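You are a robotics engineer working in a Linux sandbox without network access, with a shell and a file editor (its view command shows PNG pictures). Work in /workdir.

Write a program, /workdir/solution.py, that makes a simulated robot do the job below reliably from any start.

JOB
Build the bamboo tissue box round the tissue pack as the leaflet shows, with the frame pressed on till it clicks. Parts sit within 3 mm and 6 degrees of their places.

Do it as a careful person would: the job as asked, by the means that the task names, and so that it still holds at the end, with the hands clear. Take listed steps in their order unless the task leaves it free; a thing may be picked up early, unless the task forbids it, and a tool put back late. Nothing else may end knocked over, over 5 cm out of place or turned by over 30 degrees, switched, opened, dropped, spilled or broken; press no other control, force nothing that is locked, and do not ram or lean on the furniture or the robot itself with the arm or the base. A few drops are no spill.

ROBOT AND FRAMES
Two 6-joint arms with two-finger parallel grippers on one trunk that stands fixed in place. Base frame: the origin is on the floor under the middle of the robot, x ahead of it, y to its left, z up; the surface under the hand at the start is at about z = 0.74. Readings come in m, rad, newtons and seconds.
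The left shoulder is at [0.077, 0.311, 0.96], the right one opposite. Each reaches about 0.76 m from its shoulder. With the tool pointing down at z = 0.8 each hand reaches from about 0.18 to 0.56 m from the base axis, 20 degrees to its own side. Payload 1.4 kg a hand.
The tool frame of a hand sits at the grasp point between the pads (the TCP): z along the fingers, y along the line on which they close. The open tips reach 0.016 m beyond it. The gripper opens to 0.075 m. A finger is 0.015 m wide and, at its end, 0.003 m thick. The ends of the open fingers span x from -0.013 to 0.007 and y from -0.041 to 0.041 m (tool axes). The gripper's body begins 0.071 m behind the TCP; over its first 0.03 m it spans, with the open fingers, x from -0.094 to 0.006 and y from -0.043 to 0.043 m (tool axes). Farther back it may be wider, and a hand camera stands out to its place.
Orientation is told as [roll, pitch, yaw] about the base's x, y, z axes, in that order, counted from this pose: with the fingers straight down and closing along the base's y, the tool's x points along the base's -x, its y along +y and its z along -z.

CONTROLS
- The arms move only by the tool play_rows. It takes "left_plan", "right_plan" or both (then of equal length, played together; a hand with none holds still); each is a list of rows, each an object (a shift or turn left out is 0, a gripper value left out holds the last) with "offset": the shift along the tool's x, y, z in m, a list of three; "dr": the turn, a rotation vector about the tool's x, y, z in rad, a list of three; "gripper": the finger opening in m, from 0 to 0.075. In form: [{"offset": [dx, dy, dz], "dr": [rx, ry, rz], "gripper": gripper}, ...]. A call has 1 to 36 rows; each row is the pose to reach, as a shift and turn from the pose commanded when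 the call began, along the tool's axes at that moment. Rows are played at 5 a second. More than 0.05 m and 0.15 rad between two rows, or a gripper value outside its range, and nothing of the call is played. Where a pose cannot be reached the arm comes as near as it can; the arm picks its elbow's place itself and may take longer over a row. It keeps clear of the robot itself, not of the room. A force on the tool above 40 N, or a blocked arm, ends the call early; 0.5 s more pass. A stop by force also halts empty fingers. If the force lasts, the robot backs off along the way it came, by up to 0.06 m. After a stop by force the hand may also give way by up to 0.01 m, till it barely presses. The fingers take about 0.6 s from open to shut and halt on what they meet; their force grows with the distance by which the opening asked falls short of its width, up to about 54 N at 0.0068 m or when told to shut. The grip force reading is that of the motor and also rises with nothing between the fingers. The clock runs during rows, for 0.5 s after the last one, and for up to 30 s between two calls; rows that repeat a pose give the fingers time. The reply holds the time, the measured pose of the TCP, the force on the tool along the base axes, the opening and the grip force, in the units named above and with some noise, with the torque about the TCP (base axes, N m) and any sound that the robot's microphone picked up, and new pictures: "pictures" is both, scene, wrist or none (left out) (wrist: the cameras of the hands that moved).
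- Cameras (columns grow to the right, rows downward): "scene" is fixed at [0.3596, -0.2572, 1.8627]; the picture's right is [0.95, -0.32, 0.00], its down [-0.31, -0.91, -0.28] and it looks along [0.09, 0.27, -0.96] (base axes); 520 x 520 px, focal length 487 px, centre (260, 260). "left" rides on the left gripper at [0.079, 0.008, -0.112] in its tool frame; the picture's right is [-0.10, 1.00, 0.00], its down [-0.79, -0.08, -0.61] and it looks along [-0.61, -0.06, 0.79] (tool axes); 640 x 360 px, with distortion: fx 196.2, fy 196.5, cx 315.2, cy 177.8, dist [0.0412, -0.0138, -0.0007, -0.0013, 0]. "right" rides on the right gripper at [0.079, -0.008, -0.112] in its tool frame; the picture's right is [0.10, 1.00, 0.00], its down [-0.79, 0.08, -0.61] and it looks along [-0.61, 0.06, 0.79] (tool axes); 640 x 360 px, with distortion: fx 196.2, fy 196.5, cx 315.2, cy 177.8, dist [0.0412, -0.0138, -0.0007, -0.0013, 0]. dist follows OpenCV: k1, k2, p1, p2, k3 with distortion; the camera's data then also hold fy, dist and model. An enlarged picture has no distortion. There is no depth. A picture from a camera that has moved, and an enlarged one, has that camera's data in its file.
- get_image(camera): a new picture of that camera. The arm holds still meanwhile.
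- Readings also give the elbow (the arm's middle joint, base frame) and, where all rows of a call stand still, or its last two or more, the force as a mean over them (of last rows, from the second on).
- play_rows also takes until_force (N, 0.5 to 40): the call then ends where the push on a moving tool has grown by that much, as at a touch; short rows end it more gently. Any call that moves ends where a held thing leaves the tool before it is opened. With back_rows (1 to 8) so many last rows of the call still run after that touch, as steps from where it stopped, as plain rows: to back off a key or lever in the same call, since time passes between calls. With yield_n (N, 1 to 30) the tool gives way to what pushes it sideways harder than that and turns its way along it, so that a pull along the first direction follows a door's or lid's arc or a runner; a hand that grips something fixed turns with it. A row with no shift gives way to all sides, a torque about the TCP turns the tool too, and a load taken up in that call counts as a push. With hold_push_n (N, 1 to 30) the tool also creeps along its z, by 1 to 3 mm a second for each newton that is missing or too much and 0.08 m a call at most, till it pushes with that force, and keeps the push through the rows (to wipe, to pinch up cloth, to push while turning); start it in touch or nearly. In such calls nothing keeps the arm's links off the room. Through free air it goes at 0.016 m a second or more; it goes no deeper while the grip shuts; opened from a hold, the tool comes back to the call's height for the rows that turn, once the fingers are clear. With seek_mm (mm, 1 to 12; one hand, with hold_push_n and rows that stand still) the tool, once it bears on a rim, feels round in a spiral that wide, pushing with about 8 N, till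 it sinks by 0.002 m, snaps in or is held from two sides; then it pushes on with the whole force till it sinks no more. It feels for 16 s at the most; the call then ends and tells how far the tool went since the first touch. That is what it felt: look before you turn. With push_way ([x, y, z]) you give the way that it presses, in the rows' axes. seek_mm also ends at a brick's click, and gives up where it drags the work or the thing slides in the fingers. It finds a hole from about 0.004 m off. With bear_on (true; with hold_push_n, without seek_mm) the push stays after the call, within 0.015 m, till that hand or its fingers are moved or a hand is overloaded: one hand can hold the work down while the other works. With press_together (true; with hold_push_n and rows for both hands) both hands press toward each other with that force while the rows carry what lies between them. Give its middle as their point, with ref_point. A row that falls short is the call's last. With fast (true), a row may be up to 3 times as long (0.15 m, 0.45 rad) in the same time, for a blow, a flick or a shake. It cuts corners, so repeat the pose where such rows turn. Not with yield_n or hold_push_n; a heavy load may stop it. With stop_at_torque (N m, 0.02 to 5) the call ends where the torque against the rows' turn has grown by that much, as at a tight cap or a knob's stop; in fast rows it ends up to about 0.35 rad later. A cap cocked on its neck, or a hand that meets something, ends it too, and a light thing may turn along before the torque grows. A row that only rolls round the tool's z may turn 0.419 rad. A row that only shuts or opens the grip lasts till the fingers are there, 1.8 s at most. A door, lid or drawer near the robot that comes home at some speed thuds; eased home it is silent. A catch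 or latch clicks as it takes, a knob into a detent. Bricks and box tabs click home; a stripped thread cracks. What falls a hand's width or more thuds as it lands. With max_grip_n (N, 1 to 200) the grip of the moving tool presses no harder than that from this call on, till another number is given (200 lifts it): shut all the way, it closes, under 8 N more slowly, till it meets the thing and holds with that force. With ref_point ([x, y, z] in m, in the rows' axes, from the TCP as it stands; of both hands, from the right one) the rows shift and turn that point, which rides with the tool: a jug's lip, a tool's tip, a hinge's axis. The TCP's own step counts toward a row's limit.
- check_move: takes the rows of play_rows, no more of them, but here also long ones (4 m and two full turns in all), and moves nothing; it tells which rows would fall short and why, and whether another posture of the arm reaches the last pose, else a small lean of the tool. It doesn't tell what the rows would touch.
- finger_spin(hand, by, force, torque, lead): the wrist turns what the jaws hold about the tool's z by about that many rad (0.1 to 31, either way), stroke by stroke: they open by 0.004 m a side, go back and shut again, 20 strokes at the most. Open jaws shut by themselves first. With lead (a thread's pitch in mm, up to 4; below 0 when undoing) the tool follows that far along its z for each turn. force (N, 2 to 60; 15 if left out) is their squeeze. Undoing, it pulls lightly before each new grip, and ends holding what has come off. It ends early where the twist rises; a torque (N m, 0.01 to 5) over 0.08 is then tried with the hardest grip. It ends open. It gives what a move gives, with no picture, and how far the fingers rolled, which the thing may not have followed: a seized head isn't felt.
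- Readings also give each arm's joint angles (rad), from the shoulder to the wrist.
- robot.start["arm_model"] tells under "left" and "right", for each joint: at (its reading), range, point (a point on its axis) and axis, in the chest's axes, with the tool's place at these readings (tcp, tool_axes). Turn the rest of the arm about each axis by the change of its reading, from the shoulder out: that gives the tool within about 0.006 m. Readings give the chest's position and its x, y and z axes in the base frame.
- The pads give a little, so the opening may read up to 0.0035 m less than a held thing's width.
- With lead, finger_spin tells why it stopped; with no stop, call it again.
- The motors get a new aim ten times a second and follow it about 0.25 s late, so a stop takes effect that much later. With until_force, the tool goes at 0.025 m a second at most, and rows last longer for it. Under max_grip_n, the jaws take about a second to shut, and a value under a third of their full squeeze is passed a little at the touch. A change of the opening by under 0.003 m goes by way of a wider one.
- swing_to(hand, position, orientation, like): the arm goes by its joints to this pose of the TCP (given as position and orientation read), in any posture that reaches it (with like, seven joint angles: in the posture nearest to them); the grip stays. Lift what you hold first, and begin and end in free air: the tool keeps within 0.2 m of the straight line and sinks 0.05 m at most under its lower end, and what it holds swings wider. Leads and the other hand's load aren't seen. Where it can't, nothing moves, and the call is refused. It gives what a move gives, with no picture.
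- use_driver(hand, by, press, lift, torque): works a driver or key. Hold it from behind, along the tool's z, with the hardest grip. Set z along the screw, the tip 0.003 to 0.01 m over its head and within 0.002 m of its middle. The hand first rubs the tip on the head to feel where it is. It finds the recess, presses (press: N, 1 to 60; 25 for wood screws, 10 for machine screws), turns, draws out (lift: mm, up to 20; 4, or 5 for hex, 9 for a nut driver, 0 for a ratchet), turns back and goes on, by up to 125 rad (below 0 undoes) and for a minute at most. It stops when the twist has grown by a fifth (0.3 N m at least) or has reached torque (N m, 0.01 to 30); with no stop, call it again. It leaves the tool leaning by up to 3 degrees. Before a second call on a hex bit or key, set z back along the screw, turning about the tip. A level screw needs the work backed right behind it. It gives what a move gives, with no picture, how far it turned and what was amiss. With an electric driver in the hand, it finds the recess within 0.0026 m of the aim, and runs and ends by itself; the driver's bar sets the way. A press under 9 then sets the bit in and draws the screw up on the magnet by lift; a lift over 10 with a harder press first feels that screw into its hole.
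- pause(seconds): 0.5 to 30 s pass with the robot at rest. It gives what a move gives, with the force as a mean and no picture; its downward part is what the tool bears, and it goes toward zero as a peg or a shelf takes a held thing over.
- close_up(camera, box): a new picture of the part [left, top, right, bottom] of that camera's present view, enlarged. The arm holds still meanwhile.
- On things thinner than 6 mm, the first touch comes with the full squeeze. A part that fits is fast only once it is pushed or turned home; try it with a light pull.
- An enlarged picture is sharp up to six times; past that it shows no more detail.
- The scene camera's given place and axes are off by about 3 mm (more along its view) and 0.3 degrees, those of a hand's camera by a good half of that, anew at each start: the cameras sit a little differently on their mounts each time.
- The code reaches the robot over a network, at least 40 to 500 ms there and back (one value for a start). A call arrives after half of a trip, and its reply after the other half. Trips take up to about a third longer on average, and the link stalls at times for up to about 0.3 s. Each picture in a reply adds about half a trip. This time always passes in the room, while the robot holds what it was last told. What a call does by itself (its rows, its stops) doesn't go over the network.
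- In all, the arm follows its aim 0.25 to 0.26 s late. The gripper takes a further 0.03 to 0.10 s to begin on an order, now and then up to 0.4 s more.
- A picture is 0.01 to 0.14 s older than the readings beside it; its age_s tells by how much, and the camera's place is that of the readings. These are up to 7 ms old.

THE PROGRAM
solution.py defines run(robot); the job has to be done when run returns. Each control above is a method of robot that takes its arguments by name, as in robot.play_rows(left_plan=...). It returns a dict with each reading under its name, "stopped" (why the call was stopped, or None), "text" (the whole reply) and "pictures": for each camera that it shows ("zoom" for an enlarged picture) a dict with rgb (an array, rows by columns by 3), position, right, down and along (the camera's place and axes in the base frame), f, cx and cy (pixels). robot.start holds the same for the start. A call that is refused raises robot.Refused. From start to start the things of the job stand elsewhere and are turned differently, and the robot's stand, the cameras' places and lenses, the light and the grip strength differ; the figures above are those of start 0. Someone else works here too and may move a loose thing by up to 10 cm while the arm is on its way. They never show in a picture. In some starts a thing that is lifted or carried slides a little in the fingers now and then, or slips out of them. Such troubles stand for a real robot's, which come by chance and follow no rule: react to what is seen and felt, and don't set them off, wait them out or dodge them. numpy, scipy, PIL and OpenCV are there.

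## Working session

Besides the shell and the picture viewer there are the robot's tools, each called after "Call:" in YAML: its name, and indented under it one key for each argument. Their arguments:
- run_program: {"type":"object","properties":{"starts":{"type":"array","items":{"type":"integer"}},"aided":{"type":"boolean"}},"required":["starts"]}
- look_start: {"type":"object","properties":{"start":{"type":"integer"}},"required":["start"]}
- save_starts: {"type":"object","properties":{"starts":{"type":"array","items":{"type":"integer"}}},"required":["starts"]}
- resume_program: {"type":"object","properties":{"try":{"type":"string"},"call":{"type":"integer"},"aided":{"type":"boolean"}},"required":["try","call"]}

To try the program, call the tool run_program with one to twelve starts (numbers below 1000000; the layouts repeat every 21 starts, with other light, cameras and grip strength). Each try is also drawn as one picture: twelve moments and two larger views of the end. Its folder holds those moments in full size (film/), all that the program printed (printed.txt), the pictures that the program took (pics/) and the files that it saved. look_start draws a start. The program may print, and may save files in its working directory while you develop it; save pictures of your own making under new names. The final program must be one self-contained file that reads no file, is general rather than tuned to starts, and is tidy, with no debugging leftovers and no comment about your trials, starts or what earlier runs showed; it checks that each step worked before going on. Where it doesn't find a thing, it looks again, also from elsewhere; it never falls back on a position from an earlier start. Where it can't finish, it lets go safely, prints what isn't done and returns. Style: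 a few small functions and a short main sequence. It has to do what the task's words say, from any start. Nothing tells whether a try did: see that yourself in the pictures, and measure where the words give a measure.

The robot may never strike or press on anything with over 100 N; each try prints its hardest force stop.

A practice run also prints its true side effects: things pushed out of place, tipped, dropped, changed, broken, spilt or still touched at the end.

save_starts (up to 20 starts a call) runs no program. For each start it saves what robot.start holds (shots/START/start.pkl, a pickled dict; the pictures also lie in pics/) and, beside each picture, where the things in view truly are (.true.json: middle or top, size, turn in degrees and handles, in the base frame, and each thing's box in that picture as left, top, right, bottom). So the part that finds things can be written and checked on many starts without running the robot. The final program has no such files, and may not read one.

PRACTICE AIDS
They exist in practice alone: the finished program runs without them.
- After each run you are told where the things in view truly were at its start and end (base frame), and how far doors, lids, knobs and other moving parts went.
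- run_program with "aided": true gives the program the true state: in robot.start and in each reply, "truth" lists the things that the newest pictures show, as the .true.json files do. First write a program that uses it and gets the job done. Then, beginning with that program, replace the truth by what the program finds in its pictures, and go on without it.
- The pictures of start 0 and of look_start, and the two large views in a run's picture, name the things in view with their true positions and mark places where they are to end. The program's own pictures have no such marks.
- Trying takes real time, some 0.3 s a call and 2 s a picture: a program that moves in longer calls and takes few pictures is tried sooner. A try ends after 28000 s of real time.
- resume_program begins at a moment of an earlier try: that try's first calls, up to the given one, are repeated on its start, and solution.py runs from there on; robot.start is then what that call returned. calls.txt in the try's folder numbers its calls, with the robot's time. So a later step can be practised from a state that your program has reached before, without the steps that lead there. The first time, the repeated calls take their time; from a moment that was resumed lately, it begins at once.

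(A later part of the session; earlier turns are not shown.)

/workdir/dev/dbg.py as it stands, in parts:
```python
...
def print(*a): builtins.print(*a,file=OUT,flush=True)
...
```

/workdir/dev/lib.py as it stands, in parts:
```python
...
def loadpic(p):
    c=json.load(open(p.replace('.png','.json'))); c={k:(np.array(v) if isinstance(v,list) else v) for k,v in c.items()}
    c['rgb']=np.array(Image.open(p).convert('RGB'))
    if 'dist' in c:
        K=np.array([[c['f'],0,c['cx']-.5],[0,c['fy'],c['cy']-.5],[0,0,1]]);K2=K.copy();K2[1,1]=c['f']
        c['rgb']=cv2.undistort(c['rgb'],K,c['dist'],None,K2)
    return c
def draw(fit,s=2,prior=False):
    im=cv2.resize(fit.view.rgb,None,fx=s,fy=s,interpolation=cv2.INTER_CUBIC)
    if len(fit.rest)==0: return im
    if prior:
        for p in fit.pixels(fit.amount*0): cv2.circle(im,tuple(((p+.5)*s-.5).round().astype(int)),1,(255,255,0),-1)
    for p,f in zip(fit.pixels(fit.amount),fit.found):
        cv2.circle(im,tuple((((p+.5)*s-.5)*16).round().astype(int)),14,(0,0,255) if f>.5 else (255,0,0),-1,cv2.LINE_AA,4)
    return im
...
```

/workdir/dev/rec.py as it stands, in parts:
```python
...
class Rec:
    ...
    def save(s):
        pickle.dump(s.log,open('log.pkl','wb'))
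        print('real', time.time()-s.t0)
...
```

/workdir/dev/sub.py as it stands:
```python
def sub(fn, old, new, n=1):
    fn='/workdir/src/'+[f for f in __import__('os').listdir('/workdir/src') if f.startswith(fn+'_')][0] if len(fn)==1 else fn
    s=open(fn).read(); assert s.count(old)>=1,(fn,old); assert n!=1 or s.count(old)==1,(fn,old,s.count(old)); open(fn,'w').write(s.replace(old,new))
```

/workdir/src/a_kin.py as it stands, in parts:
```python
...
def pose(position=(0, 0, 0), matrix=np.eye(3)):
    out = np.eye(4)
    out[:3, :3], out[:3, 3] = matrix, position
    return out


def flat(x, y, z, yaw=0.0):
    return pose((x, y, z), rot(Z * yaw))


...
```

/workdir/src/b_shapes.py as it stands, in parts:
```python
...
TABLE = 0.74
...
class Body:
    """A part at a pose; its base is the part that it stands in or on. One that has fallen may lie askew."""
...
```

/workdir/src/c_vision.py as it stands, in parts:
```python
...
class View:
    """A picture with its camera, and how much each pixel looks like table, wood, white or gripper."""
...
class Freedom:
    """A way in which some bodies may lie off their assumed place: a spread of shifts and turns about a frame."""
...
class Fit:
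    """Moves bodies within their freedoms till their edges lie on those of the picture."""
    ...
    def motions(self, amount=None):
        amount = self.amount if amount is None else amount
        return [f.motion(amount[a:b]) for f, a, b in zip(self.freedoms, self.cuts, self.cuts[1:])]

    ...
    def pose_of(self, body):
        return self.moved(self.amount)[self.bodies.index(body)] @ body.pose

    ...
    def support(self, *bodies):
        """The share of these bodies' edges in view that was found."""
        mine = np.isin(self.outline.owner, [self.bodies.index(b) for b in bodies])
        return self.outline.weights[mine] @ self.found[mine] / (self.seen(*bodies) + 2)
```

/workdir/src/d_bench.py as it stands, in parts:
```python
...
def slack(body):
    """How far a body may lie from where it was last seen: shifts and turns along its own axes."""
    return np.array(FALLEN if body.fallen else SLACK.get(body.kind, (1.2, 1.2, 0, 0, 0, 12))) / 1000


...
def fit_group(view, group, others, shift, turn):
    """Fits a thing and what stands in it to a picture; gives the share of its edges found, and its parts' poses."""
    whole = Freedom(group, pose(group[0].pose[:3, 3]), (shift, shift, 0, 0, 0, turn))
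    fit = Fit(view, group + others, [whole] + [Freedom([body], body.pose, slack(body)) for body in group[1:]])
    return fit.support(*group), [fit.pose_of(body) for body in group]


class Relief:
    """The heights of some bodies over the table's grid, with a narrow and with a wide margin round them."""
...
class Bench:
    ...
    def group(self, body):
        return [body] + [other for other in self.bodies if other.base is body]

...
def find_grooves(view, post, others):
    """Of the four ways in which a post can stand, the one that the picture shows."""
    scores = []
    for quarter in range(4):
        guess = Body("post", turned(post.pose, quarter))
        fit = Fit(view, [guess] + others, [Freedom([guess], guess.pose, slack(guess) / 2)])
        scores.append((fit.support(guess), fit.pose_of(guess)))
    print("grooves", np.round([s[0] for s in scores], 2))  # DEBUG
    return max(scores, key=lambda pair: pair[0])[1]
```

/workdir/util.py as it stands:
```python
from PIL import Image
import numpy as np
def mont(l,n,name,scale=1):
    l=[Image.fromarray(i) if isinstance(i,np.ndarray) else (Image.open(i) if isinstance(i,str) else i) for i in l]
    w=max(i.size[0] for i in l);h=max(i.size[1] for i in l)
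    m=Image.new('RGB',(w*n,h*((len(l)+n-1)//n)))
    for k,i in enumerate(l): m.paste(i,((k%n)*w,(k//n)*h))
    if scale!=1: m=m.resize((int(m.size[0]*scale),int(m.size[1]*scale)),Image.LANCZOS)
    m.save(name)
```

```bash
cd /workdir && ls runs/022_start7/pics | wc -l; ls runs/022_start7/pics | head -40 | tr '\n' ' '; grep -h "^search" runs/01[789]_start*/out.txt runs/022*/out.txt | awk '{k=$2; n=split($0,a,"\\] \\["); v=a[n]; gsub(/\]/,"",v); split(v,b," "); m=b[1]; if (b[2]>m) m=b[2]; print k, m}' | sort | awk '{s[$1]=s[$1]" "$2} END{for(k in s) print k, substr(s[k],1,90)}'
```

```text
140
000_left.json 000_left.png 000_right.json 000_right.png 000_scene.json 000_scene.png 006_scene.json 006_scene.png 007_zoom.json 007_zoom.png 008_zoom.json 008_zoom.png 010_zoom.json 010_zoom.png 011_zoom.json 011_zoom.png 013_zoom.json 013_zoom.png 014_zoom.json 014_zoom.png 015_zoom.json 015_zoom.png 017_zoom.json 017_zoom.png 021_scene.json 021_scene.png 022_zoom.json 022_zoom.png 023_zoom.json 023_zoom.png 027_zoom.json 027_zoom.png 029_zoom.json 029_zoom.png 033_zoom.json 033_zoom.png 035_zoom.json 035_zoom.png 039_zoom.json 039_zoom.png stand  0.86 0.89 0.9 0.9 0.9 0.91 0.91 0.91 0.91 0.91 0.91 0.92 0.92 0.92 0.92 0.93 0.93 0.93 0.
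board  0.36 0.36 0.63 0.63 0.73 0.76 0.79 0.82 0.85 0.86 0.87 0.89 0.9 0.9 0.91 0.92 0.92 0.94 0
lid  0.72 0.82 0.85 0.9 0.9 0.9 0.9 0.91 0.91 0.91 0.91 0.91 0.93 0.94 0.94 0.95 0.95 0.95 0.9
plate  0.73 0.86 0.88 0.91 0.91 0.91 0.92 0.94 0.94 0.94 0.96 0.96 0.96 0.97 0.97 0.97 0.98 0.98
pack  0.7 0.77 0.77 0.8 0.81 0.84 0.86 0.86 0.9 0.95 0.96 0.96 0.97 0.97 0.97 0.97 0.97 0.97 0.
frame  0.8 0.8 0.87 0.91 0.92 0.92 0.92 0.93 0.94 0.95 0.95 0.96 0.96 0.99 0.99 0.99 0.99 0.99 0
rack  0.86 0.92 0.93 0.95 0.95 0.96 0.96 0.97 0.97 0.98 0.98 0.98 0.98 0.98 0.98 0.98 0.98 0.98
```

```bash
cd /workdir && export OMP_NUM_THREADS=1 OPENBLAS_NUM_THREADS=1 && cat > /tmp/t7.py <<'E'
exec(open('dev/lib.py').read())
ims=[]
for n,k,x,y,yaw in (('013','board',.3899,-.005,-155),('008','lid',.7508,.0783,-57),('017','pack',.599,-.0397,96)):
    v=View(loadpic(f'runs/022_start7/pics/{n}_zoom.png'))
    for zs in (0,0.008):
        b=Body(k,flat(x,y,TABLE,math.radians(yaw)))
        f=Fit(v,[b],[Freedom([b],pose(b.pose[:3,3]),(.003,.003,zs,0,0,.04))]); print(k,zs,f.support(b),f.pose_of(b)[:3,3]); ims.append(draw(f,1))
Image.fromarray(np.vstack([np.hstack(ims[0::2]),np.hstack(ims[1::2])])).save('/tmp/v.png')
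E
python3 /tmp/t7.py
```

```text
board 0 0.6259746384694379 [ 0.393 -0.003  0.74 ]
board 0.008 0.9567744906205137 [ 0.395 -0.006  0.729]
lid 0 0.7205203218049482 [0.75  0.078 0.74 ]
lid 0.008 0.967244521751253 [0.755 0.077 0.728]
pack 0 0.696494235714145 [ 0.598 -0.04   0.74 ]
pack 0.008 0.966014872533547 [ 0.605 -0.044  0.723]
```

View /tmp/v.png

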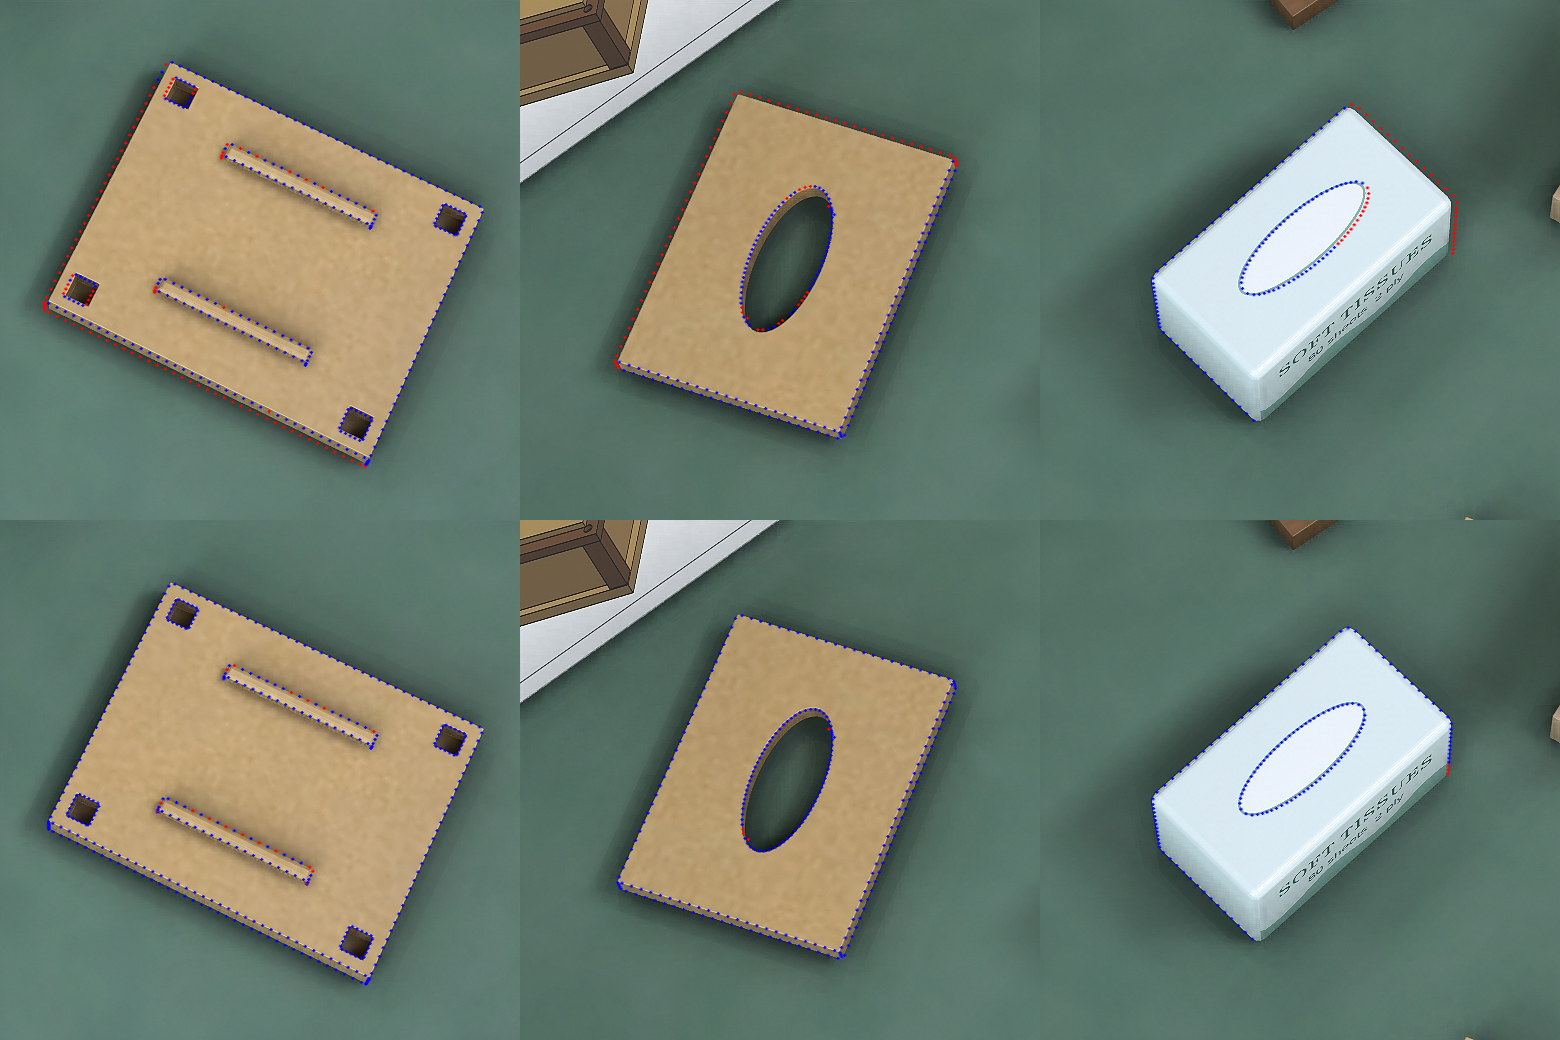

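```bash
cd /workdir && export OMP_NUM_THREADS=1 OPENBLAS_NUM_THREADS=1 && python3 - <<'E'
exec(open('dev/sub.py').read())
sub('d','''    """Fits a thing and what stands in it to a picture; gives the share of its edges found, and its parts' poses."""
    whole = Freedom(group, pose(group[0].pose[:3, 3]), (shift, shift, 0, 0, 0, turn))
    fit = Fit(view, group + others, [whole] + [Freedom([body], body.pose, slack(body)) for body in group[1:]])
    return fit.support(*group), [fit.pose_of(body) for body in group]
''','''    """Fits a thing and what stands in it to a picture; gives the share of its edges found, and its parts' poses."""
    middle = pose(group[0].pose[:3, 3])
    scale = Freedom(group, middle, np.r_[0.006 * (middle - view.camera)[:3, 3], 0, 0, 0][:, None])
    whole = Freedom(group, middle, (shift, shift, 0, 0, 0, turn))
    fit = Fit(view, group + others, [scale, whole] + [Freedom([body], body.pose, slack(body)) for body in group[1:]])
    return fit.support(*group), [inv(fit.motions()[0]) @ fit.pose_of(body) for body in group]
''')
sub('d','slack(guess) / 2','slack(guess)')
E
cat dev/t_surv.py; cat dev/t_far.py; sed -n 1,40p dev/t_plan.py
```

```text
exec(open('dev/lib.py').read())
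class Fake:
    def __init__(s,i): s.p=loadpic(f'shots/{i}/pics/000_scene.png')
    def get_image(s,camera): return {'pictures':{'scene':s.p}}
    def close_up(s,camera,box): return {'pictures':{'zoom':s.p}}
import io,contextlib
for i in map(int,sys.argv[1:]):
    t=time.time(); b=Bench(Fake(i)); o=io.StringIO()
    with contextlib.redirect_stdout(o): m=b.survey()
    T=truebodies(truth(i)); e=''
    for x in b.bodies:
        c=[t_ for t_ in T if t_.kind==x.kind]
        if not c: continue
        d=min(np.linalg.norm(x.pose[:2,3]-t_.pose[:2,3]) for t_ in c)
        if d>.013: e+=f' {x.kind}:{d*1000:.0f}'
    print(i,'missing',m,'off',e,f'{time.time()-t:.0f}s',[l[7:] for l in o.getvalue().split('\n') if l.startswith('search')])
__name__='x'
exec(open('dev/t_plan.py').read())
# margin (mm) by which a far thing could lie farther out and still be hooked, per hook option
TOUCHES=(behind_edges,)
ALL=[(0.75,0),(0.85,0),(0.8,1.57),(0.8,-1.57),(0.92,1.57),(0.92,-1.57),(1.02,1.4),(1.02,-1.4),(1.02,1.2),(1.02,-1.2),(1.1,1.3),(1.1,-1.3),(1.16,1.3),(1.16,-1.3)]
for i in map(int,sys.argv[1:]):
    b,arms=setup(i); P=Planner(b,arms)
    b.bodies=[x for x in b.bodies if x.kind in('lid','rack','stand')]
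    x=b.all('lid')[0]; p0=x.pose.copy()
    d0=min(norm(p0[:2,3]-s[:2]) for s in SHOULDER.values())
    s=f'{i} lid {p0[:2,3]} yaw {math.degrees(yaw_of(p0)):.0f} d {d0:.3f}: '
    for h in ALL:
        HOOKS=[h]; best=None
        for d in range(-20,60,4):
            x.pose=shifted(p0,X*d/1000)
            if any(P.hook(x,rot(Z*k*math.pi/12)@X*0.04,behind_edges) for k in range(7,18)): best=d
            elif d>=0: break
        s+=f'{h[0]},{h[1]}:{best} '
    print(s,flush=True)
exec(open('dev/lib.py').read())
class R: start=pickle.load(open('shots/0/start.pkl','rb'))
def setup(i):
    b=Bench(); T=truebodies(truth(i),180)
    for k in LOOSE:
        t=[x for x in T if x.kind==k]
        if not t and k=='rack':
            L=[x for x in T if x.kind in('short','long')]; c=np.mean([x.pose[:3,3] for x in L],0); t=[Body('rack',flat(c[0],c[1],TABLE,yaw_of(L[0].pose)))]
        g=as_packed(k,t[0].pose); b.bodies+=g
        for x in g[1:]:
            m=min((y for y in T if y.kind==x.kind),key=lambda y:np.linalg.norm(y.pose[:2,3]-x.pose[:2,3]))
            assert np.linalg.norm(m.pose[:2,3]-x.pose[:2,3])<.003
            x.pose=pose(x.pose[:3,3],m.pose[:3,:3])
    return b,[Arm(R,b,h) for h in SIDE]
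def desc(m): 
    if m is None: return 'NONE'
    return f'{m.arm.hand[0].upper()}{m.cost:.2f}'
if __name__=='__main__':
  for i in map(int,sys.argv[1:]):
    t=time.time(); b,arms=setup(i); P=Planner(b,arms); s=f'{i:2d} '
    for k in('board','pack','post','plate','short','long','frame','lid'):
        for x in sorted(b.all(k),key=lambda x:x.pose[0,3]):
            m=next(P.takes(k,x.pose,P.relief(x)),None); s+=f'{k}:{desc(m)} '
            if m is None and not x.base:
                for n in range(6):
                    p=P.pull(x)
                    if p is None: s+='(NOPULL) '; break
                    s+=f'(pull {p.arm.hand[0]} {math.acos(-p.tool[2,2]):.2f} {np.linalg.norm(p.stroke)*1000:.0f}) '; x.pose=shifted(x.pose,p.stroke*(1-.008/np.linalg.norm(p.stroke)))
                    if next(P.takes(k,x.pose,P.relief(x)),None): break
            b.bodies.remove(x)
    print(s,f'{time.time()-t:.0f}s',flush=True)
```

```bash
cd /workdir && for d in runs/01[5789]_start* ; do n=${d##*start}; echo "$((n%21)) $n $(grep -m1 'look0.. l tool' $d/out.txt | sed 's/.*l tool \(\[[^]]*\]\).*/\1/') $(grep -m1 'look0.. r tool' $d/out.txt | sed 's/.*r tool \(\[[^]]*\]\).*/\1/')"; done | sort -n | sed 's/  */ /g'
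```

```text
0 21 [ 4.6 0.1 4.7 2.3 -2.6 -0.6] [ 5.7 -0.1 0.4 0.2 -0.9 -3. ]
0 21 [ 4.7 0.2 4.5 2.2 -2.7 -0.6] [ 5.7 -0. 0.5 0.1 -0.9 -3. ]
0 21 [ 4.8 0.1 4.5 2.3 -2.7 -0.7] [ 5.7 0.1 0.5 0.2 -0.9 -3. ]
1 1 [-0.6 3. 0.8 0.2 1.8 3.5] [ 1.6 -1.9 1.4 -1.5 0.5 0.8]
1 43 [-6.2 -0.8 0.7 0.4 1.6 3. ] [-3. -5. 0.7 -1.4 0.3 0.9]
2 23 [0.8 0.3 1.3 0.6 0. 2.1] [ 0.6 0.3 -0.6 2.6 0.4 -2.8]
2 23 [1. 0.4 1.1 0.7 0.1 2.1] [ 0.5 0.5 -0.4 2.7 0.3 -2.9]
3 45 [ 2.1 -1.8 -2.8 1. -2.7 0.3] [-3.7 4.7 0.7 0.5 -3.1 1.6]
4 25 [-3.6 -3.8 1.1 -0.5 -1.7 1.2] [-3.8 0.2 0.9 0.1 -2.3 -0.6]
5 26 [ 6.7 -5.9 -3.3 -1.4 -1.7 0.1] [ 6.3 -7.1 -0.1 0.9 -3.9 -1. ]
5 26 [ 7.4 -5. -3.3 -1.5 -1.5 -0. ] [ 6.6 -6. 0.1 0.9 -4. -0.8]
5 47 [ 6.1 -4.1 0.7 -1.5 -1.7 0.3] [ 6.1 -3.7 0.4 0.7 -3.9 -0.7]
6 48 [-7.4 -3.4 1.6 0.8 -1.1 1.5] [-6.7 -6.1 0.3 -1.3 0.4 -0.3]
6 6 [-1.7 -6.6 0.9 0.9 -1.2 1.4] [-2.1 -9.1 1.1 -1.1 0.7 -0.7]
7 28 [-1.6 -2.3 1. 0.3 -5.9 -0.4] [ 5.5 0.3 -0.1 -1.3 -2.5 3.3]
7 28 [-1.7 -1.4 1.2 0.2 -5.8 -0.3] [ 5.4 0.3 -0.4 -1.4 -2.4 3.4]
7 49 [ 0.1 -0.8 -0.1 0.6 -6. -1. ] [-1. 2.1 0.3 -1.4 -2.3 2.9]
8 29 [ 4.1 0.7 1.5 3.5 -0.5 -2.9] [1.3 0.5 0.1 1.7 0.3 1.2]
8 50 [-0.1 3.6 1.5 3.4 -0.7 -2.6] [-1.7 4. 0.4 1.8 0.1 1.6]
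9 51 [ 0.6 2. 1.6 1.4 -1.4 -0.4] [ 2.1 1. 0. -1.6 1.3 -1.4]
11 11 
11 32 [-1.8 6. -0.4 0.2 -1.4 0.2] [-0.8 -1.1 0.4 -0.1 1.2 0.2]
11 53 [ 5. 4.2 0.9 0.2 -1.9 0.2] [ 6.1 0.3 1.1 -0.1 1.4 0.1]
12 33 [ 3. 16.4 0.8 4.3 2.5 0.6] [-2.7 -6.6 0.6 -1.9 1.9 -3.4]
12 33 [ 3.3 16.6 1.1 4.4 2.6 0.6] [-2.6 -6.4 0.1 -1.8 2. -3.5]
12 54 [ 4.9 9. -0.5 4. 2.3 0.6] [ 0.6 -14.7 0.4 -2.1 2.3 -3.4]
13 34 [-5.8 1.8 -0. -0.2 -0.7 2.3] [-6.5 6.1 0.7 2. -1.3 -2.8]
13 55 [ 6.5 -8. -0.7 -0.7 -1.2 2.4] [ 7.3 -7.3 0.4 2.1 -1. -2.8]
14 35 [ 7.8 -1.3 -0.4 1.4 -2.3 -2.9] [ 11.2 -11.5 0.5 -0.7 3. 3. ]
15 36 [ 0.6 -2.4 2.2 -0. -4.4 -0.6] [ 5.3 3.6 0. -0.4 -1.5 -1. ]
15 36 [ 0.8 -2. 2.3 -0. -4.4 -0.5] [ 5.3 3.1 0.1 -0.5 -1.6 -1.2]
16 58 [ 5.8 -2.7 0.3 -0.3 3.7 2.7] [10.6 0.3 0. -0.1 -1.1 2. ]
17 17 [-1.7 -8.9 1.6 -0.4 2.4 -2.8] [-3.7 -8.7 1.2 -0.3 -0.3 -2.4]
18 18 [-0.9 -6. 1.2 0.9 2.7 4. ] [ 0.4 -9.3 0.4 -0.4 1.4 0.8]
19 40 [-7.4 0.1 1.5 -0.2 2.1 -0.9] [-8.7 -0.1 0.7 1.2 -3.3 3.4]
```

```bash
cd /workdir && awk '/===== lid/,0' runs/019_start58/out.txt | cut -c1-200 | grep -v "^still\|^TRUTH" | head -60; grep -n "PULL" -A14 runs/019_start50/out.txt | cut -c1-200 | head -34
```

```text
===== lid
PLAN lid None None
    #385 t781.1 play_ r n31  [0.0089, -0.5697, 0.9749] F [-0.5, 0.9, -1.0] gap 0.0363 0.1 
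PULL left [-81.41  47.     0.  ] 0.92
    #386 t789.6 play_ l n36  [0.7426, 0.2811, 0.9315] F [0.4, 0.5, 1.5] gap 0.0 44.0 
    #387 t792.7 play_ l n12  [0.7434, 0.0692, 0.9295] F [-7.9, 3.1, -1.1] gap 0.0 44.5 
  look088 l tool [-3.2  1.1 -2.1  0.1  0.8 -0. ] | lid 0.96/131 [ 1.9 -0.6  0.   0.  -0.  -0.1]
    #390 t797.4 play_ l n10  [0.7534, 0.0646, 0.812] F [-5.9, 2.3, 0.4] gap 0.0 44.3 
  look089 l tool [0.1 0.4 0.9 0.  0.1 0. ] | lid 0.97/90 [ 0.  -0.4  0.  -0.  -0.  -0. ]
    #393 t800.8 play_ l n2  [0.7537, 0.064, 0.8031] F [7.9, -3.0, -2.1] gap 0.0 43.6 
    #394 t803.0 play_ l n7 {'until_force': 12} [0.7547, 0.0638, 0.781] F [-5.4, 3.3, 1.6] gap 0.0 44.3 
   at [ 0.9 -0.5  1.3 -0.  -0.3 -0.1] lid 0
    #395 t808.5 play_ l n24 {'until_force': 20} [0.6719, 0.1117, 0.7762] F [2.8, -1.5, -1.9] gap 0.0 43.5 
    #396 t809.9 play_ l n3  [0.6712, 0.1118, 0.8058] F [3.1, -2.0, -1.8] gap 0.0 43.8 
  look090 l tool [-0.5  0.6 -0.2  0.   0.   0. ] | lid 0.39/66 [ 29.5 -41.9   0.   -0.    0.    0.7]
TROUBLE the lid is not where it was
    #399 t819.8 play_ l n36  [0.1579, 0.6793, 0.9465] F [1.1, 2.0, 2.0] gap 0.0 44.0 
    #400 t822.6 play_ l n10  [-0.0097, 0.5906, 0.9739] F [-0.9, 2.3, 0.5] gap 0.0 44.5 
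search lid [0.94] [0.97]
SURVEY missing []
===== lid
PLAN lid None None
PULL left [-81.41  47.     0.  ] 0.92
    #403 t843.6 play_ l n36  [0.7495, 0.2539, 0.9329] F [1.2, -1.1, 0.3] gap 0.0 43.8 
    #404 t846.6 play_ l n11  [0.746, 0.0682, 0.9318] F [-6.1, 2.4, 0.0] gap 0.0 44.3 
  look091 l tool [-0.9  0.3 -0.8 -0.   0.3  0. ] | lid 0.96/134 [ 0.6 -0.2 -0.  -0.  -0.  -0.1]
    #407 t851.4 play_ l n10  [0.7532, 0.0651, 0.8117] F [-4.7, 1.8, 0.5] gap 0.0 44.1 
  look092 l tool [ 0.9 -0.4  1.2  0.1 -0.1 -0. ] | lid 0.97/89 [-0.6  0.3  0.   0.   0.   0.1]
    #410 t854.5 play_ l n2  [0.7514, 0.0648, 0.8048] F [-2.9, 1.9, 0.8] gap 0.0 43.6 
    #411 t856.6 play_ l n7 {'until_force': 12} [0.7521, 0.0645, 0.781] F [-5.0, 2.9, 1.0] gap 0.0 44.0 
   at [ 0.7 -1.3  1.7  0.  -0.2 -0. ] lid 0
    #412 t862.2 play_ l n24 {'until_force': 20} [0.6702, 0.1134, 0.7767] F [4.0, -2.0, -3.7] gap 0.0 43.9 
    #413 t863.6 play_ l n3  [0.67, 0.1134, 0.8067] F [3.2, -2.4, -1.8] gap 0.0 43.9 
  look093 l tool [-0.5  0.6 -0.3 -0.   0.   0. ] | lid 0.39/65 [ 30.  -42.    0.    0.   -0.    0.7]
TROUBLE the lid is not where it was
    #416 t873.4 play_ l n36  [0.1317, 0.6728, 0.9478] F [0.8, 2.8, 1.2] gap 0.0 43.9 
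    #417 t875.9 play_ l n9  [-0.0099, 0.5926, 0.9729] F [-0.4, 0.1, -0.5] gap 0.0 44.5 
search lid [0.94] [0.97]
SURVEY missing []
===== lid
PLAN lid None None
PULL left [-81.41  47.     0.  ] 0.92
    #420 t897.6 play_ l n36  [0.751, 0.2748, 0.9314] F [-7.2, 1.1, -0.3] gap 0.0 43.8 
    #421 t900.7 play_ l n12  [0.7476, 0.067, 0.9301] F [-3.7, 2.2, -0.3] gap 0.0 43.8 
  look094 l tool [-1.2  0.6 -1.3  0.   0.2  0. ] | lid 0.95/110 [ 0.8 -0.4  0.   0.  -0.  -0.1]
    #424 t905.5 play_ l n10  [0.7519, 0.0651, 0.8124] F [-7.6, 1.9, 1.2] gap 0.0 43.9 
  look095 l tool [ 1.7 -0.7  0.7 -0.  -0.1 -0. ] | lid 0.97/88 [-1.2  0.6 -0.  -0.  -0.   0.1]
    #427 t908.6 play_ l n3  [0.7475, 0.0675, 0.8008] F [5.7, -2.3, -1.8] gap 0.0 43.6 
    #428 t910.6 play_ l n6 {'until_force': 12} [0.7481, 0.0674, 0.781] F [3.4, -1.8, 0.0] gap 0.0 43.6 
   at [-0.3  0.3  1.1  0.3  0.1 -0.2] lid 0
    #429 t916.2 play_ l n24 {'until_force': 20} [0.67, 0.113, 0.7837] F [2.0, -0.9, -0.6] gap 0.0 44.2 
    #430 t917.7 play_ l n4  [0.6705, 0.1128, 0.8133] F [3.1, -1.1, -2.2] gap 0.0 43.3 
  look096 l tool [-0.1  0.1  0.3 -0.1 -0.  -0. ] | lid 0.96/87 [ 6.3 -5.2  0.  -0.  -0.   7. ]
PLAN lid ('left', 1.14, array([-45.  ,  -6.46,  23.03]), 0.8) ('left', 1.83, array([-45.  ,  -5.8 ,  23.62]), 0.7)
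    #433 t922.8 play_ l n5  [0.6694, 0.1144, 0.9324] F [0.0, -0.6, -0.4] gap 0.0 43.8 
    #434 t929.6 play_ l n30  [0.6628, 0.132, 0.9112] F [-4.2, 0.3, -0.4] gap 0.0501 0.0 
  look097 l tool [-3.3  0.6 -1.5 -0.   0.1 -0.1] | lid 0.96/81 [ 2.4 -0.5 -0.   0.  -0.  -0.2]
    #437 t934.4 play_ l n9  [0.6827, 0.1273, 0.8069] F [2.5, -1.0, -1.0] gap 0.0501 0.1 
  look098 l tool [-0.8  0.2  0.4 -0.2 -0.2 -0.1] | lid 0.83/157 [ 0.7 -0.2  0.  -0.  -0.   0.1]
    #440 t937.7 play_ l n2  [0.6853, 0.127, 0.8016] F [-7.9, 3.0, 0.5] gap 0.0501 0.1 
61:PULL left [-66.47  66.47   0.  ] 0.6
62-    #69 t198.2 play_ l n36  [0.6772, 0.1121, 0.9027] F [-5.7, 2.1, -0.9] gap 0.0001 41.8 
63-    #70 t199.2 play_ l n2  [0.6769, 0.1117, 0.9028] F [-3.0, 1.4, 0.5] gap 0.0001 42.3 
64-  look016 l tool [ 0.1  0.6 -0.4  0.2  0.3  0.1] | board 0.96/173 [ 1.5  0.6  0.   0.  -0.  -0.3]
65-    #73 t203.7 play_ l n9  [0.6906, 0.1062, 0.7979] F [-3.8, 1.4, 0.1] gap 0.0001 42.4 
66-  look017 l tool [1.2 1.3 1.4 0.1 0.8 0. ] | board 0.84/170 [ 0.2 -1.  -0.  -0.  -0.   0.6]
67-    #76 t206.7 play_ l n3  [0.6893, 0.1053, 0.788] F [-2.3, 2.4, 0.2] gap 0.0001 42.0 
68-    #77 t208.6 play_ l n6 {'until_force': 12} [0.6914, 0.1049, 0.7659] F [-4.2, 1.2, 1.7] gap 0.0001 42.2 
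69-   at [ 0.7  0.   1.3 -0.  -0.3 -0. ] board 0
70-    #78 t214.1 play_ l n24 {'until_force': 20} [0.6233, 0.1703, 0.7625] F [1.7, -1.1, -0.1] gap 0.0001 42.2 
71-    #79 t215.3 play_ l n3  [0.6229, 0.1705, 0.7904] F [0.0, -0.1, -0.8] gap 0.0001 42.7 
72-  look018 l tool [-1.6 -2.3 -4.  -0.  -0.1 -0.8] | board 0.55/143 [ 41.8 -48.2   0.    0.    0.   -4.9]
73-PLAN board None None
74:PULL left [-66.47  66.47   0.  ] 0.6
75-    #82 t231.2 play_ l n5  [0.6233, 0.169, 0.9111] F [1.0, -0.6, -1.6] gap 0.0001 42.1 
76-    #83 t234.5 play_ l n13  [0.6882, 0.1323, 0.9043] F [-3.7, 1.4, -0.2] gap 0.0001 42.6 
77-  look019 l tool [-4.   5.3  3.5  0.3  0.   0.2] | board 0.98/173 [ 2.2 -2.2 -0.  -0.  -0.   0.7]
78-    #86 t238.8 play_ l n9  [0.7034, 0.1213, 0.7954] F [-3.6, 1.7, 0.1] gap 0.0001 42.3 
79-   wide board 0.77 0.77 2.0 [0.7 3.1 0.2 0.6 0.4 0.2]
80-  look020 l tool [-2.   0.4 -1.8 -0.8 -0.4 -0.1] | board 0.77/172 [ 1.1 -0.5  0.  -0.   0.   0. ]
81-    #89 t241.8 play_ l n2  [0.7018, 0.1217, 0.7912] F [2.2, 0.4, 0.8] gap 0.0001 42.5 
82-    #90 t243.9 play_ l n7 {'until_force': 12} [0.7072, 0.12, 0.769] F [-0.4, -0.2, 0.9] gap 0.0001 42.4 
83-   at [ 0.8 -0.9  2.2 -0.3 -0.4 -0. ] board 0
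84-    #91 t249.3 play_ l n24 {'until_force': 20} [0.6367, 0.1876, 0.766] F [2.6, -1.3, -1.7] gap 0.0001 41.8 
85-    #92 t250.6 play_ l n3  [0.636, 0.187, 0.7944] F [3.3, -0.9, -1.7] gap 0.0001 42.3 
86-  look021 l tool [ 2.3 -1.1  0.1  0.2 -0.2  0.3] | board 0.91/123 [ 54.9 -49.2  -0.   -0.   -0.   -1.6]
87-PLAN board None None
88:PULL left [-88.   0.   0.] 1.1
89-    #95 t267.2 play_ l n4  [0.6379, 0.188, 0.8985] F [-0.9, 0.4, -1.0] gap 0.0001 42.0 
90-    #96 t274.4 play_ l n33  [0.7621, 0.1153, 0.9203] F [-3.7, 0.7, -0.5] gap 0.0001 42.6 
91-  look022 l tool [ 0.  -2.6 -0.2 -0.3  0.6 -0.1] | board 0.97/106 [ 0.1  0.6  0.  -0.   0.   0.3]
92-    #99 t278.7 play_ l n10  [0.7621, 0.1164, 0.8004] F [-4.3, -0.1, 1.3] gap 0.0001 42.2 
93-  look023 l tool [ 0.   0.5 -0.4 -0.1  0.2  0. ] | board 0.93/104 [-0.1 -0.3  0.  -0.  -0.  -0.1]
94-    #102 t281.3 play_ l n2  [0.761, 0.1174, 0.7946] F [-8.1, 2.0, 2.3] gap 0.0001 42.0 
```

```bash
cd /workdir && python3 - <<'E'
from PIL import Image
fs=['019_start58/look089','019_start58/look090','019_start58/look096','019_start50/look017','019_start50/look018','019_start50/look020']
W=Image.new('RGB',(1920,720))
for i,f in enumerate(fs): W.paste(Image.open(f'runs/{f}.jpg').resize((640,360)),(640*(i%3),360*(i//3)))
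W.save('/tmp/v.png')
E
grep -h "PULL" -A14 runs/01[789]_start*/out.txt | grep -E "PULL|^   at |TROUBLE|look.*(lid|plate|frame|board|pack)" | awk '/PULL/{printf "\n%s",$0; n=0; next} /^   at/{printf " AT %s",$0; n=1; next} n==1&&/look/{sub(/.*\|/,""); printf " =>%s",$0; n=0}' | sed 's/  */ /g'
```

```text
PULL left [-78. 0. 0.] 1.02 AT at [1.6 0.3 0.7 0.1 0.3 0.1] => pack 0.98/93 [ 3. 0.5 0. -0. -0. -2.7]
PULL left [-39. 67.55 0. ] 0.75 AT at [-0.8 0.2 0. -0. -0.1 0.1] => plate 0.95/95 [ 38.1 -6. -0. -0. 0. -30.2]
PULL left [-67.55 39. 0. ] 0.75 AT at [-0.9 -0.1 -0.2 0.1 -0. 0. ] => plate 0.98/126 [ 1.1 0. -0. -0. -0. 2.5]
PULL left [-33.94 33.94 0. ] 0.55 AT at [-0.1 -0.3 1.2 0.1 -0.2 -0.1] => plate 0.97/134 [-0.4 4.8 0. -0. -0. 7.1]
PULL left [-26.87 26.87 0. ] 0.55 AT at [ 0. 0.6 -0.1 0.1 0.1 -0. ] => plate 0.98/136 [-2.3 5.9 -0. -0. -0. 6.3]
PULL left [-19.8 19.8 0. ] 0.55 AT at [-0.1 0.2 1.4 -0.1 -0.2 -0.1] => plate 0.98/134 [-3.4 6.6 -0. -0. -0. 4.2]
PULL left [-67.55 39. 0. ] 1.02 AT at [-0.3 0.8 0.7 -0. 0.1 0.1] => lid 0.94/85 [ 24.8 -13.6 0. -0. 0. 4.9]
PULL left [-75.34 20.19 0. ] 0.8 AT at [ 1. -1.2 -1. 0. -0.1 0.1] => lid 0.96/105 [ 3.5 -4. 0. -0. 0. 3.8]
PULL left [-75.34 20.19 0. ] 1.02 AT at [ 0.3 -0.1 -0.2 -0.2 0.2 -0.2] => plate 0.98/144 [ 4.6 11.7 0. 0. 0. -10.2]
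PULL left [-65.68 -17.6 0. ] 0.55
PULL left [-75.34 -20.19 0. ] 0.75 AT at [-1.1 0.2 1.1 -0. 0. 0. ] => plate 0.98/127 [ 3.9 0.1 -0. -0. 0. 4.9]
PULL right [-68. 0. 0.] 0.75 AT at [ 0.2 -0.6 -0.9 -0. 0.2 0.1] => pack 0.96/89 [-6. 3.7 -0. 0. 0. -5.8]
PULL left [-78. 0. 0.] 0.8 AT at [ 0.3 0.2 1.1 0. -0. 0.1] => plate 0.97/111 [ 3.9 -1. 0. 0. 0. -3.7]
PULL left [-75.34 20.19 0. ] 0.55
PULL left [-78. 0. 0.] 0.75 AT at [-0.1 -1. 0.9 -0.1 -0. -0.1] => plate 0.98/122 [ 2.8 -0.3 0. -0. -0. 1.3]
PULL left [-32.91 19. 0. ] 0.55 AT at [-0.3 0.4 0.4 -0.1 -0. 0.1] => plate 0.98/141 [-3.2 5.1 0. -0. -0. 7. ]
PULL right [-56.02 15.01 0. ] 0.8 AT at [-0.4 -0.1 -1. -0. 0.4 -0.3] => frame 0.99/143 [ 8.1 -1.8 -0. -0. 0. 2.2]
PULL left [-55.15 55.15 0. ] 0.6 AT at [ 0.5 -0. 1.1 -0.1 -0.1 -0.3] => board 0.94/147 [ 37.4 -37. -0. -0. -0. -4.9]
PULL left [-78. 0. 0.] 0.75 AT at [11.2 2.4 9.1 0.7 -2.5 -0.2] => plate 0.96/84 [60.7 -0.7 0. -0. 0. 0.1]
PULL left [-75.34 -20.19 0. ] 0.75 AT at [ 7.6 1.7 9. 0.6 -2. 0.1] => plate 0.96/85 [60.7 17.2 0. 0. 0. 0.4]
PULL left [-75.34 -20.19 0. ] 0.75 AT at [ 7. 1.6 8.7 0.5 -2.1 0.2] => plate 0.95/122 [17.2 4. 0. -0. 0. -0.9]
PULL left [-36.71 9.84 0. ] 0.55 AT at [11.5 2.4 11.9 0.8 -3. 0. ] => plate 0.97/146 [-8.1 -3.8 0. 0. 0. 2.7]
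PULL left [-67.55 39. 0. ] 0.8 AT at [12.6 -3. 17. -0.5 -3.9 -0.3] => plate 0.97/93 [-1.8 -1.6 0. 0. -0. 7.7]
PULL left [-65.68 17.6 0. ] 0.75 AT at [ 0. -1. -1.6 0.1 0.2 0. ] => plate 0.97/127 [ 1.9 0.4 0. 0. -0. 3.2]
PULL lid [ 0.77 -0.11] [-0.04 0.04 0. ] None
PULL plate [0.56 0.34] [-0.04 0.04 0. ] ('left', 0.0) AT at [0.6 0.5 1.5 0.2 0.2 0.1] plate 0 => plate 0.95/80 [ 1.5 -4.1 0. 0. -0. 0.3]
PULL frame [ 0.57 -0.37] [-0.05 0.03 0. ] ('right', 0.0) AT at [ 0.6 1.4 -0.5 0.3 0. 0.4] frame 0 => frame 0.94/143 [ 25. -11.8 -0. -0. -0. 0.5]
PULL lid [0.76 0.07] [-0.04 0.04 0. ] None
PULL plate [0.71 0.25] [-0.04 0.04 0. ] None
PULL frame [ 0.58 -0.44] [-0.05 0.03 0. ] ('right', 0.0) AT at [ 0.7 -0.2 0.6 0. 0.2 -0.1] frame 0 => frame 0.98/141 [ 18. -11.1 0. -0. 0. -1.9]
PULL lid [0.67 0.16] [-0.06 0.02 0. ] ('left', 0.55) AT at [-0.3 0.1 -0.3 0. 0.3 -0. ] lid 0 => lid 0.94/88 [37. -6. 0. -0. -0. 5.4]
PULL frame [ 0.55 -0.29] [-0.05 0.03 0. ] ('right', 0.0) AT at [ 0.2 -0.7 0.1 0. -0.1 -0. ] frame 0 => frame 0.96/100 [ 41.6 -23.5 0. 0. -0. 0.2]
PULL lid [0.76 0.09] [-0.04 0.04 0. ] ('left', 0.8)
PULL plate [0.72 0.33] [-0.04 0.04 0. ] ('left', 0.75)
PULL frame [ 0.76 -0.17] [-0.04 0.04 0. ] None
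PULL lid [0.62 0.02] [-0.05 0.03 0. ] ('left', 0.55) AT at [ 0.3 -0. -0.5 0.1 -0.1 -0.1] lid 0 => lid 0.90/93 [ 33.8 -15.9 -0. -0. -0. 2.7]
PULL frame [ 0.61 -0.36] [-0.06 0. 0. ] ('right', 0.3) AT at [0.3 0.6 0. 0.2 0.1 0.1] frame 0 => frame 0.94/99 [50.1 -0.2 0. -0. 0. -0.1]
PULL lid [0.76 0.18] [-0.04 0.04 0. ] ('left', 0.8) AT at [ 0.7 0.3 -0.1 0. -0. -0.1] lid 0 => lid 0.95/53 [ 34.3 -37.8 0. 0. -0. -0.3]
PULL left [-99. 0. 0.] 1.02 AT at [-0.1 1.1 0.5 0.1 0.1 0.2] pack 0 => pack 0.98/94 [ 2.3 -0.3 0. 0. 0. -3.1]
PULL right [-47. -81.41 0. ] 0.92 AT at [ 0.3 1.6 0.7 -0.1 -0.3 -0.2] lid 0 => lid 0.97/126 [ 7.9 15.5 0. 0. 0. 0.6]
PULL right [-47. -81.41 0. ] 0.8 AT at [ 1.2 1.7 -1.1 -0.1 0.1 -0. ] lid 0 => lid 0.96/111 [ 4.4 5.2 0. -0. 0. 0.9]
PULL right [-62.23 62.23 0. ] 1.02 AT at [ 0.2 -0.7 -0.2 0. -0.1 -0.3] pack 0 => pack 0.76/58 [39. 1.3 0. 0. 0. -2.2]
PULL right [-99. 0. 0.] 1.02 AT at [-1.3 0.4 -0.8 -0.1 -0.1 0.2] pack 0 => pack 0.66/54 [ 7.4 6.3 0. 0. -0. -19. ]
PULL left [-90.8 24.33 0. ] 0.75 AT at [-0.2 0.1 -0.1 -0.1 0.1 0.1] pack 0 => pack 0.98/82 [-2.3 -0.8 -0. 0. -0. -0.8]
PULL right [-70. 70. 0.] 0.92 AT at [-1.1 -0.8 -0.8 -0.1 0.3 0.3] lid 0 => lid 0.96/48 [ 22.1 2.9 0. -0. 0. -17.2]
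PULL right [-85.97 -23.03 0. ] 0.75 AT at [ 0.6 -0. 0.4 -0.1 0.1 0. ] pack 0 => pack 0.86/90 [-0.4 2.5 0. -0. 0. -5.6]
PULL left [-94. 0. 0.] 0.8 AT at [-0.4 0.7 1.5 0.1 -0.3 0. ] plate 0 => plate 0.97/113 [ 5.6 -0.8 0. -0. 0. -4.8]
PULL left [-88. 0. 0.] 0.55 AT at [-2.2 -1.3 -3. 0.1 0.7 -0.1] plate 0 => plate 0.00/0 [ 0. 0. 0. -0. 0. 0.]
PULL left [-88. 0. 0.] 0.55 AT at [-2.9 -0.6 -2.2 0.2 1. -0. ] plate 0 => plate 0.99/133 [-5.6 0.3 0. -0. 0. 3.5]
PULL right [-85.97 23.03 0. ] 0.8 AT at [-0.8 -0. -1.3 -0.2 0.1 -0.2] frame 0 => frame 0.93/165 [10. -5.4 0. 0. 0. 7.5]
PULL left [-66.47 66.47 0. ] 0.6 AT at [ 0.7 0. 1.3 -0. -0.3 -0. ] board 0 => board 0.55/143 [ 41.8 -48.2 0. 0. 0. -4.9]
PULL left [-66.47 66.47 0. ] 0.6 AT at [ 0.8 -0.9 2.2 -0.3 -0.4 -0. ] board 0 => board 0.91/123 [ 54.9 -49.2 -0. -0. -0. -1.6]
PULL left [-88. 0. 0.] 1.1 AT at [ 0. 0.6 0.3 -0.2 0.2 -0. ] board 0 => board 0.30/143 [ 27.6 -21.3 0. 0. -0. 0.2]
PULL left [-66.47 66.47 0. ] 0.6 AT at [ 0.6 -0.3 -0.8 0.1 0.4 -0.1] board 0 => board 0.93/128 [ 48.7 -45.7 0. -0. 0. -1.8]
PULL right [-52.33 -52.33 0. ] 0.8 AT at [-0.7 2. 1.6 0.1 -0. 0.4] lid 0 => lid 0.96/110 [ 2.8 3.9 -0. 0. 0. 9.3]
PULL left [-49.5 -85.74 0. ] 0.8 AT at [0.5 0.1 2. 0.1 0.1 0.2] pack 0 => pack 0.94/31 [ 2.3 1.2 -0. -0. 0. 1.7]
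PULL left [-62.23 -62.23 0. ] 0.75 AT at [ 0.1 -1. 0.8 0.1 -0.2 -0.2] pack 0 => pack 0.92/65 [34.1 -3.4 -0. -0. -0. -0.1]
PULL left [-89. 0. 0.] 0.75 AT at [-0.6 -0.3 -0.4 0.1 -0. 0.2] pack 0 => pack 0.95/95 [-1.3 4.4 0. 0. -0. -7.9]
PULL left [-90.8 -24.33 0. ] 0.75 AT at [-1. -0.5 -2.1 -0.2 0.1 -0. ] plate 0 => plate 0.97/127 [ 3.8 2.4 0. -0. -0. 5.7]
PULL left [-81.41 47. 0. ] 0.8 AT at [-1.1 -0.1 1.3 -0.2 -0.2 0. ] plate 0 => plate 0.97/100 [ 7.7 -2.4 0. -0. 0. 6.7]
PULL left [-76.21 44. 0. ] 0.55 AT at [-1. -0.8 -1.4 -0. 0.2 -0.2] plate 0 => plate 0.98/129 [-0. 2.7 0. 0. -0. 11.9]
PULL left [-81.41 47. 0. ] 0.92 AT at [ 0.9 -0.5 1.3 -0. -0.3 -0.1] lid 0 => lid 0.39/66 [ 29.5 -41.9 0. -0. 0. 0.7]
PULL left [-81.41 47. 0. ] 0.92 AT at [ 0.7 -1.3 1.7 0. -0.2 -0. ] lid 0 => lid 0.39/65 [ 30. -42. 0. 0. -0. 0.7]
PULL left [-81.41 47. 0. ] 0.92 AT at [-0.3 0.3 1.1 0.3 0.1 -0.2] lid 0 => lid 0.96/87 [ 6.3 -5.2 0. -0. -0. 7. ]
```

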